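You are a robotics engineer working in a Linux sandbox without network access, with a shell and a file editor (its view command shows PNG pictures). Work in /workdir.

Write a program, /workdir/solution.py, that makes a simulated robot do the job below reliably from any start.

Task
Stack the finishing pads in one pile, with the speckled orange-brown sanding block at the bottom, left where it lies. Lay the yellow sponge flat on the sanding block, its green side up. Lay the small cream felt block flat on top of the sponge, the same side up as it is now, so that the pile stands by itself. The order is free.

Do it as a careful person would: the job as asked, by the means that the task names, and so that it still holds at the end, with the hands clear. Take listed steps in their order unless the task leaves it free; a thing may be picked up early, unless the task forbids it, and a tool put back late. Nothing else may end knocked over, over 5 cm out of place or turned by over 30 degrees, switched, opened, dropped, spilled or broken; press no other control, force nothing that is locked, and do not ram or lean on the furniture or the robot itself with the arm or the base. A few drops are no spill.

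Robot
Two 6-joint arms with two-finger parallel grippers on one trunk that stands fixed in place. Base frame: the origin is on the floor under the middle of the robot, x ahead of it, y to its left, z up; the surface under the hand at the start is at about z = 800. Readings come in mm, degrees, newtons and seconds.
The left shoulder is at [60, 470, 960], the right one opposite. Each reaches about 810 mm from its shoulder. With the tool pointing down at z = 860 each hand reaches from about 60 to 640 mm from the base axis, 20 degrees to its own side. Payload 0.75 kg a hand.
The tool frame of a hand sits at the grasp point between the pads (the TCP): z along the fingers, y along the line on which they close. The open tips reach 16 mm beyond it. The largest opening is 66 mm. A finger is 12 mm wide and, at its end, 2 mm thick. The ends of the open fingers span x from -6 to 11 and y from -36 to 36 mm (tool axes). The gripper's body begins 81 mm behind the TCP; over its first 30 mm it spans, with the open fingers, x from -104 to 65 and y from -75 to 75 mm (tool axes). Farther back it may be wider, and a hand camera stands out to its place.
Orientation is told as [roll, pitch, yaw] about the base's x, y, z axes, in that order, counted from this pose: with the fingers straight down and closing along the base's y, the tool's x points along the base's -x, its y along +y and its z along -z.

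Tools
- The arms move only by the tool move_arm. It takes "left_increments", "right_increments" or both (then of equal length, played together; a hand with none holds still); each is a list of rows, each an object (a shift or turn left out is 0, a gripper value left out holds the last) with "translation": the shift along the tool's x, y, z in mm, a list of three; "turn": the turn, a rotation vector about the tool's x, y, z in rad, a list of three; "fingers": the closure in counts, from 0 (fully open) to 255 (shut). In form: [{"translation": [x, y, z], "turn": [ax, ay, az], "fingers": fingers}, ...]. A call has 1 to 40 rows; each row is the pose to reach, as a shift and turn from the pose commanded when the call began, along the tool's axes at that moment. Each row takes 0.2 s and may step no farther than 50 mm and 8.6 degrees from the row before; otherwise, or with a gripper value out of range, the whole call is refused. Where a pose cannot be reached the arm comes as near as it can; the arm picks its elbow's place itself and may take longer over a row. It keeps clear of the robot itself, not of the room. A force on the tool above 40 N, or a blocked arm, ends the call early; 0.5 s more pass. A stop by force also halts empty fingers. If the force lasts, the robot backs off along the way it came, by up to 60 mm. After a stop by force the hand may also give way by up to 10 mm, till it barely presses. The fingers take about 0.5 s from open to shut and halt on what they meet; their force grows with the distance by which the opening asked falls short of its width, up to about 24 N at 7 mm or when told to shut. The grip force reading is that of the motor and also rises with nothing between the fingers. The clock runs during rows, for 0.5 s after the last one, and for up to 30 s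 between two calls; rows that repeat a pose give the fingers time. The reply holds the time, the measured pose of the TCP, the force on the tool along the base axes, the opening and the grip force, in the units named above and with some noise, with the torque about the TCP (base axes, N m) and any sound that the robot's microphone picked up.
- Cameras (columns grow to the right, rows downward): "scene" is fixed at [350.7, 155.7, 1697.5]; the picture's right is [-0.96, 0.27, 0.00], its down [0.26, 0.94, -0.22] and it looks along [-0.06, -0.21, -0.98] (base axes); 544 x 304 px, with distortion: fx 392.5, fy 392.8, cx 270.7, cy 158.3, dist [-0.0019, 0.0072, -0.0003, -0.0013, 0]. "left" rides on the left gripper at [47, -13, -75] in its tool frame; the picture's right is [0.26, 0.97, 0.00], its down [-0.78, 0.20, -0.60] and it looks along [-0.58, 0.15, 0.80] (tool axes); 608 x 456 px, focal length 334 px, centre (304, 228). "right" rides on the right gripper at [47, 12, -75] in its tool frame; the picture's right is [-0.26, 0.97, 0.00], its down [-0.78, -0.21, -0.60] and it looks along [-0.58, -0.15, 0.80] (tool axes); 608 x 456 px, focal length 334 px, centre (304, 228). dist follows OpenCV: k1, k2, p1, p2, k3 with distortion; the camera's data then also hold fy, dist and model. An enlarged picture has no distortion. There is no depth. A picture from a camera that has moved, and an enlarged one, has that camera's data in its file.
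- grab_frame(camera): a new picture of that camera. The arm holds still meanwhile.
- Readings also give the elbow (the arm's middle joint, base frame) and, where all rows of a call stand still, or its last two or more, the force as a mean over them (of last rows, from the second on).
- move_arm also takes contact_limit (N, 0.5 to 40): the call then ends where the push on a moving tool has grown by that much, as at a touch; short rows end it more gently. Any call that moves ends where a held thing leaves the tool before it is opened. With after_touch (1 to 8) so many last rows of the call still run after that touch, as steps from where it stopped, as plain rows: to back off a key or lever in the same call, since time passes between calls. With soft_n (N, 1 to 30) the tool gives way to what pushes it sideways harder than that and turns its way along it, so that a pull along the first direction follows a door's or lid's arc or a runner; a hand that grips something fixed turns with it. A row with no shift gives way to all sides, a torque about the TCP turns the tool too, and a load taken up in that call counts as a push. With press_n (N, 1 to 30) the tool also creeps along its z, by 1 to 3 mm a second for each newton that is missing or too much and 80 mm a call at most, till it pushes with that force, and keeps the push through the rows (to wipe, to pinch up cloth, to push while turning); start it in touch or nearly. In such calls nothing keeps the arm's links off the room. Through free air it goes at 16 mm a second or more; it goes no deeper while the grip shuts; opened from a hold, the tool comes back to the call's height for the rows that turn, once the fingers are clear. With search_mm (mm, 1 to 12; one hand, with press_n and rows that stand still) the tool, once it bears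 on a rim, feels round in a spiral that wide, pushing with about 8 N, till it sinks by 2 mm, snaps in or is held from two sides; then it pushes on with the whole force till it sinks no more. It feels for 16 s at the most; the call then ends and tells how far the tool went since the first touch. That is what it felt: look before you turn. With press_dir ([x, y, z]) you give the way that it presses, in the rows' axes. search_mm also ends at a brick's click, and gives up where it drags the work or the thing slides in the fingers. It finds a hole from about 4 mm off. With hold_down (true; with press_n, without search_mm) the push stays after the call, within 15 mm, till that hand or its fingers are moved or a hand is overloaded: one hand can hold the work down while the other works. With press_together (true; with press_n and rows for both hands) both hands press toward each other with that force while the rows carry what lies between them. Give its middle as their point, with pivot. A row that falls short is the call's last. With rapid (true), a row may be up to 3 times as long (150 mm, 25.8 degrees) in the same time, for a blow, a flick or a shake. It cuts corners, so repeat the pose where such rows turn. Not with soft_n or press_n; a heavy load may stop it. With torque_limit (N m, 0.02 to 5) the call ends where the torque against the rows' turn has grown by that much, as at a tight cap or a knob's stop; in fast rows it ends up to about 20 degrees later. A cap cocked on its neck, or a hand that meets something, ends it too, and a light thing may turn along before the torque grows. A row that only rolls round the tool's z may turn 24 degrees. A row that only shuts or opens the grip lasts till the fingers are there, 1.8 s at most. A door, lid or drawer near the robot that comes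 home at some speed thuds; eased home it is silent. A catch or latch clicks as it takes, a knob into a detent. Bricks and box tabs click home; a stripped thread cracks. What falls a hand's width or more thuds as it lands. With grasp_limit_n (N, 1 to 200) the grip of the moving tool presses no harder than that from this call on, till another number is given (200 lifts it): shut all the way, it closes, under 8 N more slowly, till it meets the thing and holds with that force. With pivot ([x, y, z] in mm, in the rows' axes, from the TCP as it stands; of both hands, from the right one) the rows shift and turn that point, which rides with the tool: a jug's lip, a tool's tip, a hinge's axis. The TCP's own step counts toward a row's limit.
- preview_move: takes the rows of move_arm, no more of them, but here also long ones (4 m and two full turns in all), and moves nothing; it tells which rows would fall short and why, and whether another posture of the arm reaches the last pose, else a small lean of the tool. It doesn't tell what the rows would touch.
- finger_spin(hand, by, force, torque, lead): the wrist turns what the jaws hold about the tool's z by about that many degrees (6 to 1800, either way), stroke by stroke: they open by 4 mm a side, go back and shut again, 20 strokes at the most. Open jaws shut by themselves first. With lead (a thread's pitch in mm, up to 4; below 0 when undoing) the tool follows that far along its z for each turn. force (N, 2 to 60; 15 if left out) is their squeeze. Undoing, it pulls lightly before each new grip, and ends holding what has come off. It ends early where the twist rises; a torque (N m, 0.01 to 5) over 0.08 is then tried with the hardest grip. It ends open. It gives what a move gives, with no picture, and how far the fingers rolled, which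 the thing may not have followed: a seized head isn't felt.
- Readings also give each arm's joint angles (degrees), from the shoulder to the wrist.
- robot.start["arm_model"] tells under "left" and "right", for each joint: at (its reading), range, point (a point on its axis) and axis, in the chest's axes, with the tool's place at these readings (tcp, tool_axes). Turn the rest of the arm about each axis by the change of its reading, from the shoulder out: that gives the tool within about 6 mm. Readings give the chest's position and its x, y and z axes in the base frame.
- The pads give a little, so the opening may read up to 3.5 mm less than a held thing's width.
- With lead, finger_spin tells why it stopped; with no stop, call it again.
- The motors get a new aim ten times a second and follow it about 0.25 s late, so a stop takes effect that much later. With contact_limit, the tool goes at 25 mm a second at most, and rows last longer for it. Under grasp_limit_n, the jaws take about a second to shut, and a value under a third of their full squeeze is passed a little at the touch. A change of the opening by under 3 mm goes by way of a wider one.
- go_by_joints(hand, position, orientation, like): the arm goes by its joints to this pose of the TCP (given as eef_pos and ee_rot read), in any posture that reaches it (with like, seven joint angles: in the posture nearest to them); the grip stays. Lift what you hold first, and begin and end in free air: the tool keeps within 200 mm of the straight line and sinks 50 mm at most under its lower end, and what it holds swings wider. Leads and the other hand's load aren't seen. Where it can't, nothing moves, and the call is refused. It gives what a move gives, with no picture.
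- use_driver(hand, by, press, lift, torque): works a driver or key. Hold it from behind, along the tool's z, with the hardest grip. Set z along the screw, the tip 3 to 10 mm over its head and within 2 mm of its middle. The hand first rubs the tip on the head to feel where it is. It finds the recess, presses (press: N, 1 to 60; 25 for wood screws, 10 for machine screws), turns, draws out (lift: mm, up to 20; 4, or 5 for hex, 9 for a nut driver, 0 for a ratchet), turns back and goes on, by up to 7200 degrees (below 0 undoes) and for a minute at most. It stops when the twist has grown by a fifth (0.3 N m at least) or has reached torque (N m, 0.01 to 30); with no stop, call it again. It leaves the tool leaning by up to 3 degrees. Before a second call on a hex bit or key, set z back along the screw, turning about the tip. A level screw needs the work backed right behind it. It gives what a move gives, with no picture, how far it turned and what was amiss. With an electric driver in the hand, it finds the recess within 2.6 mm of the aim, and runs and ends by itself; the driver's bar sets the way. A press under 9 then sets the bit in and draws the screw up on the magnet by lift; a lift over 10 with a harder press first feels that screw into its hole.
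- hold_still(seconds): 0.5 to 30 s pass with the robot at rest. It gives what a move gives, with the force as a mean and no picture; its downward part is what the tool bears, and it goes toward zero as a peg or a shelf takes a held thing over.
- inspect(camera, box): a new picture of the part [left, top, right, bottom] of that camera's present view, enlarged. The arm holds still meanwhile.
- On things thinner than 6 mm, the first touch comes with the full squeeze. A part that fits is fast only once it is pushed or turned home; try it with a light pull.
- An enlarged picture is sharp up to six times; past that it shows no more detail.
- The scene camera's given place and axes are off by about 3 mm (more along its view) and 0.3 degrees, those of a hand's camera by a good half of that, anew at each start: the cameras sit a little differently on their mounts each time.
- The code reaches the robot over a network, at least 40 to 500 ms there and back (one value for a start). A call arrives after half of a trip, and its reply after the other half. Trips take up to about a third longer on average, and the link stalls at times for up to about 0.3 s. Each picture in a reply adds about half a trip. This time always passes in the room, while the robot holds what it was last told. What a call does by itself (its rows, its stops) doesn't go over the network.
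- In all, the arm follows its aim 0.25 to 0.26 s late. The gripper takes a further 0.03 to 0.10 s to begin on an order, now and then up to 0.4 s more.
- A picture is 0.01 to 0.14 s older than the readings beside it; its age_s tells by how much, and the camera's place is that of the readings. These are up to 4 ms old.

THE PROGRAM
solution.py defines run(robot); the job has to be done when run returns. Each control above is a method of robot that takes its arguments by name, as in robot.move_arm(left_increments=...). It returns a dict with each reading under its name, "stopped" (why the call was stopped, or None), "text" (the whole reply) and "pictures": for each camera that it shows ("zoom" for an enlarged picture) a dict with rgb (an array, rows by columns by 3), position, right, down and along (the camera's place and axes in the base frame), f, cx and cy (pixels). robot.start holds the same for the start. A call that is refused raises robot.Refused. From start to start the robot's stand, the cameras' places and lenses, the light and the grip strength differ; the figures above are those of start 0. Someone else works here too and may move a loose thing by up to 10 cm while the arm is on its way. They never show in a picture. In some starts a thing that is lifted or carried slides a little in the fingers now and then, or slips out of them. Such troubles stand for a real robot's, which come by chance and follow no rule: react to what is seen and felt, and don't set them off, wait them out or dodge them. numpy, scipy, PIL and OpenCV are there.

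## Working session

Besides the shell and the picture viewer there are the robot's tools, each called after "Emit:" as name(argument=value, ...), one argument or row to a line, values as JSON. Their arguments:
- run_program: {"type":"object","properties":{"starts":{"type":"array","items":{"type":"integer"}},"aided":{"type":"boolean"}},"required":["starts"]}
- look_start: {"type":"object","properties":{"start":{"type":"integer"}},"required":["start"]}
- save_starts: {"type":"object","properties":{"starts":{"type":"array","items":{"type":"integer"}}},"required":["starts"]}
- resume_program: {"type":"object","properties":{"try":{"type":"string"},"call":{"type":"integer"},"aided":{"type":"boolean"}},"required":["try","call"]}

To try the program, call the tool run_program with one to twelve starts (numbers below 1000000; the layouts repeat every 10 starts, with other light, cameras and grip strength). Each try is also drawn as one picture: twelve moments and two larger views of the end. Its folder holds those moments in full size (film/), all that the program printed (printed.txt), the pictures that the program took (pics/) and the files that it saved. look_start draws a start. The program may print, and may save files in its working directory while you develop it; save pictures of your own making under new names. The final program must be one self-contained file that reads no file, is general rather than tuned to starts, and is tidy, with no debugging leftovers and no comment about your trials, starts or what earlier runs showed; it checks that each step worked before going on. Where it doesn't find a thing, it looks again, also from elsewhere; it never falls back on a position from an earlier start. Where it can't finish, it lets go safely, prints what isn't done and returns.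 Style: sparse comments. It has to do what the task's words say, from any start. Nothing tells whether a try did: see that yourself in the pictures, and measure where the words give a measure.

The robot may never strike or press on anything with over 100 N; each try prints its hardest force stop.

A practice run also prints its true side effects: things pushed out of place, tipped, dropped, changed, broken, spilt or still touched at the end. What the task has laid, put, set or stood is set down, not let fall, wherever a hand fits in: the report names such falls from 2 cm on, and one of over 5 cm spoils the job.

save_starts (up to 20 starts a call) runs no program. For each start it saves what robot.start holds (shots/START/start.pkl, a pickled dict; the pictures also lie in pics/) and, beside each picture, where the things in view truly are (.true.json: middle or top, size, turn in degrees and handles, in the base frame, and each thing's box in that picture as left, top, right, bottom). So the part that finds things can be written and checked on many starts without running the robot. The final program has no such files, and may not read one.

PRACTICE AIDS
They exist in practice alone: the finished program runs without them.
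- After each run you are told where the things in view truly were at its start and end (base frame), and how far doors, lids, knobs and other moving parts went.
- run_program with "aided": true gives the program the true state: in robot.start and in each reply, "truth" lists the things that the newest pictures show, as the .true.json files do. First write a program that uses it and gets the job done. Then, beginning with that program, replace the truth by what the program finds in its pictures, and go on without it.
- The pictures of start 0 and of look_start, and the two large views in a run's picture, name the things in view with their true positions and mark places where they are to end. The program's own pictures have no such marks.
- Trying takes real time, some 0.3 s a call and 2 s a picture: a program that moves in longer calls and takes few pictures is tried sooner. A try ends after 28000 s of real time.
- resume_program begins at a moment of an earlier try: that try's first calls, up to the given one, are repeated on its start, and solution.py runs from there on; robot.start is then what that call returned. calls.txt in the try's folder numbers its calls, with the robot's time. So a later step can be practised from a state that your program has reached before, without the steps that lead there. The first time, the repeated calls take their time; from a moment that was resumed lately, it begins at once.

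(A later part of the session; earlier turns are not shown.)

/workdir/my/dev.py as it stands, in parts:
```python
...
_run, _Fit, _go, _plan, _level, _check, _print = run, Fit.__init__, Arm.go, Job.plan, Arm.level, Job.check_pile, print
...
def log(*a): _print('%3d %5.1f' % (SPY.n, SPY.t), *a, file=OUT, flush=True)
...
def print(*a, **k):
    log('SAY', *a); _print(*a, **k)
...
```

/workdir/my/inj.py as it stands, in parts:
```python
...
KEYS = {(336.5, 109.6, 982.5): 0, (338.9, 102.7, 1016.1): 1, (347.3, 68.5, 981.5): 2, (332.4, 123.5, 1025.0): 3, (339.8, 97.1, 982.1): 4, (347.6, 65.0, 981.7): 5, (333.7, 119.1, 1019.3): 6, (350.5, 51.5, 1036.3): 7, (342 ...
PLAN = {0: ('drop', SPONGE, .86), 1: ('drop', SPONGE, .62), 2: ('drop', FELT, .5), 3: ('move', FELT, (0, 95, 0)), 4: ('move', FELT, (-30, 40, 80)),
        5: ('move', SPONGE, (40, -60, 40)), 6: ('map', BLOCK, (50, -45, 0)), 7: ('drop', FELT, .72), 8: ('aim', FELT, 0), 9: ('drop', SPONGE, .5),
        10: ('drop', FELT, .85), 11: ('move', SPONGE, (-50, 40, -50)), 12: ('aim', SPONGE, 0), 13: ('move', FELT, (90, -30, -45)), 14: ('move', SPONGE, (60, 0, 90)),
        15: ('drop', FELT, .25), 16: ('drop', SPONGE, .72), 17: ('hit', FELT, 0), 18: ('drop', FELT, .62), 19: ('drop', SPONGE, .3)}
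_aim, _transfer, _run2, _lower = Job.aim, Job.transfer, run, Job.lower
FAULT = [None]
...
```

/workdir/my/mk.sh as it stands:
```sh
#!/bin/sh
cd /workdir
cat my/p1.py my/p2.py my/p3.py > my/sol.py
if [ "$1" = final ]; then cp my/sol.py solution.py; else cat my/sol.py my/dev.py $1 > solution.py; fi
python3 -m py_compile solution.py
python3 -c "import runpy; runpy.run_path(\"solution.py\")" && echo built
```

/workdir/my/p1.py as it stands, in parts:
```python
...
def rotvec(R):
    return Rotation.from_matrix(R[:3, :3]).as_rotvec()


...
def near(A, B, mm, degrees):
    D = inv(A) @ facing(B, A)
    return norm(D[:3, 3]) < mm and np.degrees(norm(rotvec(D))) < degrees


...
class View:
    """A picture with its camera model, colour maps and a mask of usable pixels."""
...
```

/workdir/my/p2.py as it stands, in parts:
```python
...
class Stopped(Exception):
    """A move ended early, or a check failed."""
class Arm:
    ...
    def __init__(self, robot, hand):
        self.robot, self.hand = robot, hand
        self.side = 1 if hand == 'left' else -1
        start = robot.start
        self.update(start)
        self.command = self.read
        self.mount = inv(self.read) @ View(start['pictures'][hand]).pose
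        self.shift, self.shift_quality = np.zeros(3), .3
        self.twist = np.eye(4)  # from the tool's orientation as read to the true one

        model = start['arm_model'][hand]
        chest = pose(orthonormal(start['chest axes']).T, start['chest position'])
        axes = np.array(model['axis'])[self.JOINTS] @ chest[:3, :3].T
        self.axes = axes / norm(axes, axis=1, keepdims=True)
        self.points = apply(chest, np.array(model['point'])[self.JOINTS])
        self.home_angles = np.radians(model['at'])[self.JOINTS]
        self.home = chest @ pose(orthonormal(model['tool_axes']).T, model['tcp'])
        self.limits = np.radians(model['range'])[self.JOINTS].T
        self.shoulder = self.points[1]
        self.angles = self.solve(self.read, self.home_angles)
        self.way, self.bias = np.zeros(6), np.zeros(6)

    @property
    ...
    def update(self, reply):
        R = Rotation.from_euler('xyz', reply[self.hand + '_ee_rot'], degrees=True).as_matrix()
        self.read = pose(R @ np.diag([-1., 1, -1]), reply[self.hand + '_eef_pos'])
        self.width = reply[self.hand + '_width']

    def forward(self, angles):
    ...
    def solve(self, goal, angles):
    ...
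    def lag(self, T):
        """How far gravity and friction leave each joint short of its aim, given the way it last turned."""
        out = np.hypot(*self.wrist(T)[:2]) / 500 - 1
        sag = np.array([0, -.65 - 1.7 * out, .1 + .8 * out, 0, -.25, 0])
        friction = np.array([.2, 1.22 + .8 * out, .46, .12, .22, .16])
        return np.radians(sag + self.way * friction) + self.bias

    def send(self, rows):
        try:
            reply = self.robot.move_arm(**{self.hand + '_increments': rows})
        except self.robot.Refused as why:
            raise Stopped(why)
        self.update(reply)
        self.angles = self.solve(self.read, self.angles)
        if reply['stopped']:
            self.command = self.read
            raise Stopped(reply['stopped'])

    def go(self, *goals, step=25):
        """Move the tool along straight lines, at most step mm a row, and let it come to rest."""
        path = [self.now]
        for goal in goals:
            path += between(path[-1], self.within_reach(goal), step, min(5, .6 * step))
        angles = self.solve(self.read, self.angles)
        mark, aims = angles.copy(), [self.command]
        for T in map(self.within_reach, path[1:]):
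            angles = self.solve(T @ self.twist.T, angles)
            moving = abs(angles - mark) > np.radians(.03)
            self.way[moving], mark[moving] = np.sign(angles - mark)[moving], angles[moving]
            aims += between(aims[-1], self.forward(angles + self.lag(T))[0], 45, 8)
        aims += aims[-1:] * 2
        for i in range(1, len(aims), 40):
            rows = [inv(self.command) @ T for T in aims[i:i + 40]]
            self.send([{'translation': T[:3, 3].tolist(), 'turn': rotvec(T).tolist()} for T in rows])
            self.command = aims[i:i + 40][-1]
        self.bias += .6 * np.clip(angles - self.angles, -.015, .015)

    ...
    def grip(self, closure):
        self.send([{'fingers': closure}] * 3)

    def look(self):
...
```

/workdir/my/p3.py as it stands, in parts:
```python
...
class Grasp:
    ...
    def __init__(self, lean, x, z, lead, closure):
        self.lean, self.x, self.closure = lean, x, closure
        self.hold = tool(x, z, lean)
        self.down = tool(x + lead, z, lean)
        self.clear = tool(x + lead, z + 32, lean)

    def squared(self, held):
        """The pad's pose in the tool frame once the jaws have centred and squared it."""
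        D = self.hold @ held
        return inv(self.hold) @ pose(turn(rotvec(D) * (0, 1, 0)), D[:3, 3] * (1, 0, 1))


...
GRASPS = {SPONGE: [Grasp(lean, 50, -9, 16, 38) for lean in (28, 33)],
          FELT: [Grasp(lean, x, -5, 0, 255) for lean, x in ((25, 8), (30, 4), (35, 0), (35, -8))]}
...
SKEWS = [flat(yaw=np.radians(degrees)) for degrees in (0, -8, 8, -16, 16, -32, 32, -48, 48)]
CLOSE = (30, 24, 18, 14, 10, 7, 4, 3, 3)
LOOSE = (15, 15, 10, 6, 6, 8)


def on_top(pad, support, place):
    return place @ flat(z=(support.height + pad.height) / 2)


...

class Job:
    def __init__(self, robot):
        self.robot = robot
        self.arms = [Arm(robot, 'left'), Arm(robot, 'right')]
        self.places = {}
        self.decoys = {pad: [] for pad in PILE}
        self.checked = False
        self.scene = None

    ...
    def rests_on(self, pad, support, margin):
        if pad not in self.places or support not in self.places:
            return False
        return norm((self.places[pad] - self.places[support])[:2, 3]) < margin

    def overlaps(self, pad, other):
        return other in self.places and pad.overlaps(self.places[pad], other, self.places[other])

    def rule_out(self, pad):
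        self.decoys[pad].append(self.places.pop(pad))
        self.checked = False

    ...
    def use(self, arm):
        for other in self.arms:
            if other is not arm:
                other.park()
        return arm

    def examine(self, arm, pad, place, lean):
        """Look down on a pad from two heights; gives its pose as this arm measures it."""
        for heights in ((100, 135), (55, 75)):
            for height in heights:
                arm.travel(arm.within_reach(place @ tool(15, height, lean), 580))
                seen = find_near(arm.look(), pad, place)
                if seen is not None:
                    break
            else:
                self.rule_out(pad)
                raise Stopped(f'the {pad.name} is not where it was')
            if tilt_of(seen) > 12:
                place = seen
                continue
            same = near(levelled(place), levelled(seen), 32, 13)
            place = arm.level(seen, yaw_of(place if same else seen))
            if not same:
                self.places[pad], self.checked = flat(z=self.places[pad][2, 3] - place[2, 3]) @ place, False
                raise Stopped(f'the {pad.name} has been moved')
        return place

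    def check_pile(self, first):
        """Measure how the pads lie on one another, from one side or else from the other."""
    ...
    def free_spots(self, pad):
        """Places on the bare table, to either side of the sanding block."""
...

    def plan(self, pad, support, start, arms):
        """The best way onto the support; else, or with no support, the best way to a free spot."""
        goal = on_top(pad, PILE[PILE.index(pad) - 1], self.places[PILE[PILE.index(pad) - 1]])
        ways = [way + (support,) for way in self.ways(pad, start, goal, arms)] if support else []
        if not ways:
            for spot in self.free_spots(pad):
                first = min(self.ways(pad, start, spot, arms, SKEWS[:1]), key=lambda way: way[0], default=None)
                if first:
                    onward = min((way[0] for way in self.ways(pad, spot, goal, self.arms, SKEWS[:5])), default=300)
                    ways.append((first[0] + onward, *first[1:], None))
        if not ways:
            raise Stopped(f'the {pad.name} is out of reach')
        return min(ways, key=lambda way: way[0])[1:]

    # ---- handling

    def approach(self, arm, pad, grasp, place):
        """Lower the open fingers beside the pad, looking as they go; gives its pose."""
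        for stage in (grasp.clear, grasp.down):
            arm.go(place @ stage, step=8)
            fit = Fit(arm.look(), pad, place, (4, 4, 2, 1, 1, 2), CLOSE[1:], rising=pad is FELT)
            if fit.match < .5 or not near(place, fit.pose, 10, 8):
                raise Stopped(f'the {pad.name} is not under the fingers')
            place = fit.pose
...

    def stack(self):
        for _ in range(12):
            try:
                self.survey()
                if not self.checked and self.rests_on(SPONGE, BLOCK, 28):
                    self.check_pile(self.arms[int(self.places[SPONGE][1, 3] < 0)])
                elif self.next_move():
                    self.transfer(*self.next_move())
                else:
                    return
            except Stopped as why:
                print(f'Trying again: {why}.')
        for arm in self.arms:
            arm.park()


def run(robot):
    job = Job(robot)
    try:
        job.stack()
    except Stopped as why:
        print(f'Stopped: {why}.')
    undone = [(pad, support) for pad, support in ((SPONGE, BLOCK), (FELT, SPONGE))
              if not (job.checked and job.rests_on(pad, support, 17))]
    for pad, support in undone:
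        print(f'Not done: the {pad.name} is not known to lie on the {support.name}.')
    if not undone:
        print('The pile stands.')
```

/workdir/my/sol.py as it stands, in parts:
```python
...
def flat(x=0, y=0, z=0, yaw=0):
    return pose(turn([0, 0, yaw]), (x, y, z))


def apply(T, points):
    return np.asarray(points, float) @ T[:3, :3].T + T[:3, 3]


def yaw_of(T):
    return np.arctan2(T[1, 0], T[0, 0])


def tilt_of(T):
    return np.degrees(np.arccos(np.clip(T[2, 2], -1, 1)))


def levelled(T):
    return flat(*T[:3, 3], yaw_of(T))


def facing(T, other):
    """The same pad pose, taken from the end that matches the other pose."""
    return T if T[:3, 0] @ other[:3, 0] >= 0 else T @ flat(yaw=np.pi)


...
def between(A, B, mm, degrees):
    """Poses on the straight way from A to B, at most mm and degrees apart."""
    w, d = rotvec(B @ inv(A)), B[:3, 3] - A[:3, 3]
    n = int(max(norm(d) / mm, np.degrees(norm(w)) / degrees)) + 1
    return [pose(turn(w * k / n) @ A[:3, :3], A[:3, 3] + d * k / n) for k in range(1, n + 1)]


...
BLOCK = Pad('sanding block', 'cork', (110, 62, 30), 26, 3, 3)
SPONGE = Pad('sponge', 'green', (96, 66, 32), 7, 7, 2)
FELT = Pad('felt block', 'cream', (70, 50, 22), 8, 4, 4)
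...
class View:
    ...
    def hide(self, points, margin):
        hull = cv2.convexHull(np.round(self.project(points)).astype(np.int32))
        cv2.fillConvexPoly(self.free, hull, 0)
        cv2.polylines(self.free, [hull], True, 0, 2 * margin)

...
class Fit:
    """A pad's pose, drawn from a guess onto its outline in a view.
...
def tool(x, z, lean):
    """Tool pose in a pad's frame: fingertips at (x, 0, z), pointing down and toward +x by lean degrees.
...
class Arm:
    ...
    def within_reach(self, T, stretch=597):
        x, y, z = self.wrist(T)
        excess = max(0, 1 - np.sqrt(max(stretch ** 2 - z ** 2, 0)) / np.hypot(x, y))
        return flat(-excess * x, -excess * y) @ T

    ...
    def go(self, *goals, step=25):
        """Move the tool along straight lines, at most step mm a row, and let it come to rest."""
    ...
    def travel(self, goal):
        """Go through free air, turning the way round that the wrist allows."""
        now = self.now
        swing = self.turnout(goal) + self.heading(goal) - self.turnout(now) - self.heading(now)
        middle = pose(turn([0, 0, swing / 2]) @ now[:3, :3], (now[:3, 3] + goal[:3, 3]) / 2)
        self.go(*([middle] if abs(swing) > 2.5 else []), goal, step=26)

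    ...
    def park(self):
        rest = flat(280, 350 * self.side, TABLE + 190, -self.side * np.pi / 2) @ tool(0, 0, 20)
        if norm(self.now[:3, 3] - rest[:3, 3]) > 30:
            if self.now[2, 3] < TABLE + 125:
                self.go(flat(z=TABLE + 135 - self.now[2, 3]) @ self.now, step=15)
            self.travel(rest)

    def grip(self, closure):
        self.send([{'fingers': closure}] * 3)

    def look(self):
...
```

```bash
cd /workdir && cp my/p2.py my/p2_old.py && cp my/p3.py my/p3_old.py && python3 - <<'E'
s=open('my/p2.py').read()
s=s.replace("""        start = robot.start
        self.update(start)
        self.command = self.read
        self.mount = inv(self.read) @ View(start['pictures'][hand]).pose
        self.shift, self.shift_quality = np.zeros(3), .3
        self.twist = np.eye(4)  # from the tool's orientation as read to the true one

        model = start['arm_model'][hand]
""","""        start = robot.start
        model = start['arm_model'][hand]
""")
s=s.replace("""        self.angles = self.solve(self.read, self.home_angles)
        self.way, self.bias = np.zeros(6), np.zeros(6)
""","""
        self.update(start)
        self.command = self.read
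        self.way, self.bias = np.zeros(6), np.zeros(6)
        self.twist = np.eye(4)  # from the tool's orientation as read to the true one
        self.mount = inv(self.read) @ View(start['pictures'][hand]).pose
        self.shift, self.shift_quality = np.zeros(3), .3
""")
s=s.replace("""        self.width = reply[self.hand + '_width']
""","""        self.angles = self.solve(self.read, np.radians(reply[self.hand + '_joint angles'])[self.JOINTS])
        self.width = reply[self.hand + '_width']
""")
s=s.replace("""    def send(self, rows):
        try:
            reply = self.robot.move_arm(**{self.hand + '_increments': rows})
        except self.robot.Refused as why:
            raise Stopped(why)
        self.update(reply)
        self.angles = self.solve(self.read, self.angles)
        if reply['stopped']:
            self.command = self.read
            raise Stopped(reply['stopped'])
""","""    def send(self, aims, **fingers):
        steps = [inv(self.command) @ T for T in aims]
        rows = [{'translation': T[:3, 3].tolist(), 'turn': rotvec(T).tolist(), **fingers} for T in steps]
        try:
            reply = self.robot.move_arm(**{self.hand + '_increments': rows})
        except self.robot.Refused as why:
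            raise Stopped(why)
        self.update(reply)
        self.command = aims[-1]
        if reply['stopped'] or not near(self.command, self.read, 45, 12):
            self.command = self.forward(self.angles + self.lag(self.now))[0]
            raise Stopped(reply['stopped'] or f'the {self.hand} arm fell short')
""")
s=s.replace("""        aims += aims[-1:] * 2
        for i in range(1, len(aims), 40):
            rows = [inv(self.command) @ T for T in aims[i:i + 40]]
            self.send([{'translation': T[:3, 3].tolist(), 'turn': rotvec(T).tolist()} for T in rows])
            self.command = aims[i:i + 40][-1]
""","""        if not near(self.forward(angles)[0] @ self.twist, path[-1], 10, 8):
            raise Stopped(f'the {self.hand} arm cannot get there')
        aims += aims[-1:] * 2
        for i in range(1, len(aims), 40):
            self.send(aims[i:i + 40])
""")
s=s.replace("""        self.send([{'fingers': closure}] * 3)
""","""        self.send([self.command] * 3, fingers=closure)
""")
open('my/p2.py','w').write(s)
E
grep -n "fingers" my/p2.py
```

```text
8:    Held this way round, the hand's camera looks straight down between the fingers.
21:    """The camera's offset from its stated place, seen from the fingers' edges; the view is in the tool frame."""
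127:    def send(self, aims, **fingers):
129:        rows = [{'translation': T[:3, 3].tolist(), 'turn': rotvec(T).tolist(), **fingers} for T in steps]
181:        self.send([self.command] * 3, fingers=closure)
```

```bash
cd /workdir && python3 - <<'E'
s=open('my/p2.py').read()
s=s.replace("""    def send(self, aims, **fingers):
        steps = [inv(self.command) @ T for T in aims]
        rows = [{'translation': T[:3, 3].tolist(), 'turn': rotvec(T).tolist(), **fingers} for T in steps]
        try:
""","""    def send(self, rows, aim):
        try:
""")
s=s.replace("""        self.command = aims[-1]
        if reply['stopped'] or not near(self.command, self.read, 45, 12):
""","""        self.command = aim
        if reply['stopped'] or not near(aim, self.read, 45, 12):
""")
s=s.replace("""            self.send(aims[i:i + 40])
""","""            part = aims[i:i + 40]
            steps = [inv(self.command) @ T for T in part]
            self.send([{'translation': T[:3, 3].tolist(), 'turn': rotvec(T).tolist()} for T in steps], part[-1])
""")
s=s.replace("self.send([self.command] * 3, fingers=closure)","self.send([{'fingers': closure}] * 3, self.command)")
open('my/p2.py','w').write(s)

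s=open('my/p3.py').read()
head,rest=s.split("class Job:")
job,tail=rest.split("    # ---- handling\n")
head=head.replace("""        self.lean, self.x, self.closure = lean, x, closure
""","""        self.lean, self.x, self.lead, self.closure = lean, x, lead, closure
""")
head=head.replace("""LOOSE = (15, 15, 10, 6, 6, 8)
""","""LOOSE = (15, 15, 10, 6, 6, 8)
SUPPORT = {SPONGE: BLOCK, FELT: SPONGE}
# The gripped felt would shove the soft sponge aside, so it is let go just above it.
GAP = {SPONGE: 0, FELT: 8}
""")
hold='''class Hold:
    """One hand's dealings with a pad, from the approach to the release."""

    def __init__(self, arm, pad, grasp):
        self.arm, self.pad, self.grasp = arm, pad, grasp
        self.held = inv(grasp.hold)  # the pad's pose in the tool frame

    @property
    def pose(self):
        return self.arm.now @ self.held

    def move(self, *places, step):
        self.arm.go(*(T @ inv(self.held) for T in places), step=step)

    def approach(self, place):
        """Lower the open fingers beside the pad, looking as they go; gives its pose."""
        for stage in (self.grasp.clear, self.grasp.down):
            self.arm.go(place @ stage, step=8)
            fit = Fit(self.arm.look(), self.pad, place, (4, 4, 2, 1, 1, 2), CLOSE[1:], rising=self.pad is FELT)
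            if fit.match < .5 or not near(place, fit.pose, 10, 8):
                raise Stopped(f'the {self.pad.name} is not under the fingers')
            place = fit.pose
        return place

    def pick_up(self, place):
        self.move(place, step=3)
        self.held = grasped = self.grasp.squared(inv(self.arm.now) @ place)
        self.arm.grip(self.grasp.closure)
        self.move(flat(z=22) @ self.pose, step=8)
        self.check()
        if not near(grasped, self.held, 12, 10):
            raise Stopped(f'the {self.pad.name} slips in the fingers')

    def track(self, view):
        """Follow the pad as it slides in the fingers; false if they have lost it."""
        if self.pad is FELT:
            fit = Fit(view, FELT, self.pose, (6, 1, 3, 1, 4, 1), CLOSE, rising=True)
            holding = abs(self.arm.width - FELT.width) < 7
        else:
            fit = Fit(view, self.pad, self.pose, (6, 2, 3, 1.5, 5, 2), CLOSE)
            holding = fit.match > .6 and fit.colour > .6 and near(self.pose, fit.pose, 25, 30)
        if holding and fit.match > .6:
            self.held = inv(self.arm.now) @ fit.pose
        return holding

    def check(self):
        view = self.arm.look()
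        if not self.track(view):
            raise Stopped(f'the {self.pad.name} is not in the fingers')
        return view

    def carry(self, goal, z):
        """Bring the pad over the goal, level and with its centre at height z."""
        self.move(*(flat(*T[:2, 3], z, yaw_of(T)) for T in (self.pose, goal)), step=15)

    def aim(self, target, below):
        """Hover beside the target, where the support shows; gives the target as corrected by that sight."""
        aside = flat(5, 20 * self.arm.side) if self.pad is FELT else flat(-25, 0)
        self.carry(target @ aside, target[2, 3] + 12)
        view = self.check()
        view.hide(apply(self.pose, self.pad.body), 4)
        fit = Fit(view, SUPPORT[self.pad], below, (5, 5, 1.5, .5, .5, 2), CLOSE[2:])
        if fit.match < .55 or not near(below, fit.pose, 15, 8):
            raise Stopped(f'the {SUPPORT[self.pad].name} has been moved')
        return levelled(fit.pose) @ inv(below) @ target

    def lower(self, target):
        self.move(flat(z=8) @ target, step=6)
        self.check()
        self.move(target, step=3)

    def put_back(self, place):
        if self.track(self.arm.look()):
            self.carry(place, max(self.pose[2, 3], place[2, 3] + 12))
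            self.move(flat(z=4) @ place, step=6)

    def release(self):
        self.arm.grip(0)
        ahead = levelled(self.arm.now @ inv(self.grasp.hold))[:2, 0]
        self.arm.go(flat(*self.grasp.lead * ahead, 1) @ self.arm.now, step=4)
        self.arm.go(flat(z=36) @ self.arm.now, step=8)


'''
job=job.replace("""                arm.travel(arm.within_reach(place @ tool(15, height, lean), 580))""","""                arm.travel(arm.within_reach(levelled(place) @ tool(15, height, lean), 580))""")
old=job[job.index("    def plan(self"):]
job=job.replace(old,'''    def plan(self, pad, to_pile, start, arms):
        """The best way onto the pile, if that is wanted and can be had; else the best way to a free spot."""
        goal = on_top(pad, SUPPORT[pad], self.places[SUPPORT[pad]])
        ways = list(self.ways(pad, start, goal, arms)) if to_pile else []
        direct = bool(ways)
        for spot in () if direct else self.free_spots(pad):
            first = min(self.ways(pad, start, spot, arms, SKEWS[:1]), key=lambda way: way[0], default=None)
            if first:
                onward = min((way[0] for way in self.ways(pad, spot, goal, self.arms, SKEWS[:5])), default=300)
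                ways.append((first[0] + onward, *first[1:]))
        if not ways:
            raise Stopped(f'the {pad.name} is out of reach')
        return *min(ways, key=lambda way: way[0])[1:], direct

''')
tail='''    # ---- the steps

    def transfer(self, pad, to_pile):
        arm, grasp, source, target, to_pile = self.plan(pad, to_pile, self.places[pad], self.arms)
        self.use(arm)
        support = SUPPORT[pad]
        mapped = facing(self.places[support], target)
        if to_pile:
            below = self.examine(arm, support, mapped, grasp.lean)
            if tilt_of(below) > 1:
                self.rule_out(support)
                raise Stopped(f'the {support.name} does not lie flat')
        twist_at_pile = arm.twist
        place = self.examine(arm, pad, source, grasp.lean)
        if tilt_of(place) > 1:
            arm, grasp, source, target, to_pile = self.plan(pad, False, place, [arm])
            place = self.examine(arm, pad, source, grasp.lean)

        hold = Hold(arm, pad, grasp)
        place = hold.approach(place)
        try:
            hold.pick_up(place)
            if to_pile:
                arm.twist = twist_at_pile
                hold.lower(hold.aim(flat(z=GAP[pad]) @ below @ inv(mapped) @ target, below))
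            else:
                highest = max(T[2, 3] + other.height / 2 for other, T in self.places.items() if other is not pad)
                hold.carry(target, highest + pad.height / 2 + 16)
                hold.lower(flat(z=4) @ target)
            self.places[pad], self.checked = target, False
        except Stopped:
            hold.put_back(place)
            raise
        finally:
            hold.release()
        if to_pile:
            self.check_pile(arm)

    def next_move(self):
        """The pad to move and whether it goes onto the pile; one that is in the way goes onto the table first."""
        if not self.rests_on(SPONGE, BLOCK, 15):
            if self.overlaps(FELT, SPONGE) or self.overlaps(FELT, BLOCK):
                return FELT, False
            return SPONGE, not self.overlaps(SPONGE, BLOCK)
        if not self.rests_on(FELT, SPONGE, 17):
            return FELT, not self.overlaps(FELT, SPONGE)

'''+tail[tail.index("    def stack(self)"):]
tail=tail.replace("""    undone = [(pad, support) for pad, support in ((SPONGE, BLOCK), (FELT, SPONGE))
              if not (job.checked and job.rests_on(pad, support, 17))]
    for pad, support in undone:
        print(f'Not done: the {pad.name} is not known to lie on the {support.name}.')
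""","""    undone = [pad for pad in SUPPORT if not (job.checked and job.rests_on(pad, SUPPORT[pad], 17))]
    for pad in undone:
        print(f'Not done: the {pad.name} is not known to lie on the {SUPPORT[pad].name}.')
""")
open('my/p3.py','w').write(head+hold+"class Job:"+job+tail)

s=open('my/inj.py').read()
s=s[:s.index("_aim, _transfer")]+'''_aim, _transfer, _run2, _lower, _pick = Hold.aim, Job.transfer, run, Hold.lower, Hold.pick_up
FAULT = [None]
def aim(self, target, below):
    f = FAULT[0]; arm, pad = self.arm, self.pad
    if f and f[0] == 'drop' and f[1] is pad:
        FAULT[0] = None; here = self.pose; p = here[:3, 3] + f[2] * (target - here)[:3, 3]
        self.carry(flat(*p, yaw_of(here)), target[2, 3] + 12); log('INJECT drop'); arm.grip(0)
        if pad is SPONGE: self.move(self.pose @ flat(14), step=8)
        arm.grip(GRASPS[pad][0].closure); raise Stopped('injected drop')
    if f and f[0] == 'aim' and f[1] is pad:
        FAULT[0] = None; log('INJECT aim'); below = flat(40, 20) @ below; target = flat(40, 20) @ target
    return _aim(self, target, below)
def transfer(self, pad, to_pile):
    f = FAULT[0]
    if f and f[0] == 'move' and f[1] is pad:
        FAULT[0] = None; old = self.places[pad]; spot = flat(f[2][0], f[2][1]) @ old @ flat(yaw=np.radians(f[2][2]))
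        self.free_spots = lambda pad: [spot]
        _transfer(self, pad, False); del self.free_spots; log('INJECT moved')
        for arm in self.arms: arm.park()
        self.places[pad] = old
    if f and f[0] == 'map':
        FAULT[0] = None; log('INJECT map'); self.places[f[1]] = flat(*f[2][:2]) @ self.places[f[1]]
    if f and f[0] == 'short' and f[1] is pad:
        FAULT[0] = None; log('INJECT short'); arm = self.arms[pad is SPONGE]
        far = flat(700, 0, 100) @ arm.command; aims = between(arm.command, far, 40, 5)
        arm.send([{'translation': (inv(arm.command) @ T)[:3, 3].tolist()} for T in aims], aims[-1])
    _transfer(self, pad, to_pile)
def lower(self, target):
    f = FAULT[0]
    if f and f[0] == 'hit' and f[1] is self.pad:
        FAULT[0] = None; log('INJECT hit'); target = flat(z=-11) @ target
    return _lower(self, target)
def pick(self, place):
    _pick(self, place); f = FAULT[0]
    if f and f[0] == 'stop' and f[1] is self.pad:
        FAULT[0] = None; log('INJECT stop'); arm = self.arm; aims = between(arm.command, flat(z=-50) @ arm.command, 3, 5)
        move = SPY.move_arm; SPY.move_arm = lambda **kw: move(contact_limit=6, **kw)
        try: arm.send([{'translation': (inv(arm.command) @ T)[:3, 3].tolist()} for T in aims], aims[-1])
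        finally: del SPY.move_arm
Hold.aim, Job.transfer, Hold.lower, Hold.pick_up = aim, transfer, lower, pick
def run(robot):
    k = min(KEYS, key=lambda k: norm(np.subtract(k, robot.start['left_eef_pos'])))
    FAULT[0] = PLAN[KEYS[k]]; _print('fault', FAULT[0][0], FAULT[0][1].name, FAULT[0][2]); _run2(robot)
'''
s=s.replace("6: ('map', BLOCK, (50, -45, 0))","6: ('short', SPONGE, 0)").replace("8: ('aim', FELT, 0)","8: ('stop', FELT, 0)").replace("17: ('hit', FELT, 0)","17: ('aim', FELT, 0)")
open('my/inj.py','w').write(s)
E
my/mk.sh my/inj.py; awk 'length>120' my/sol.py; wc -l my/sol.py
```

```text
built
896 my/sol.py
```

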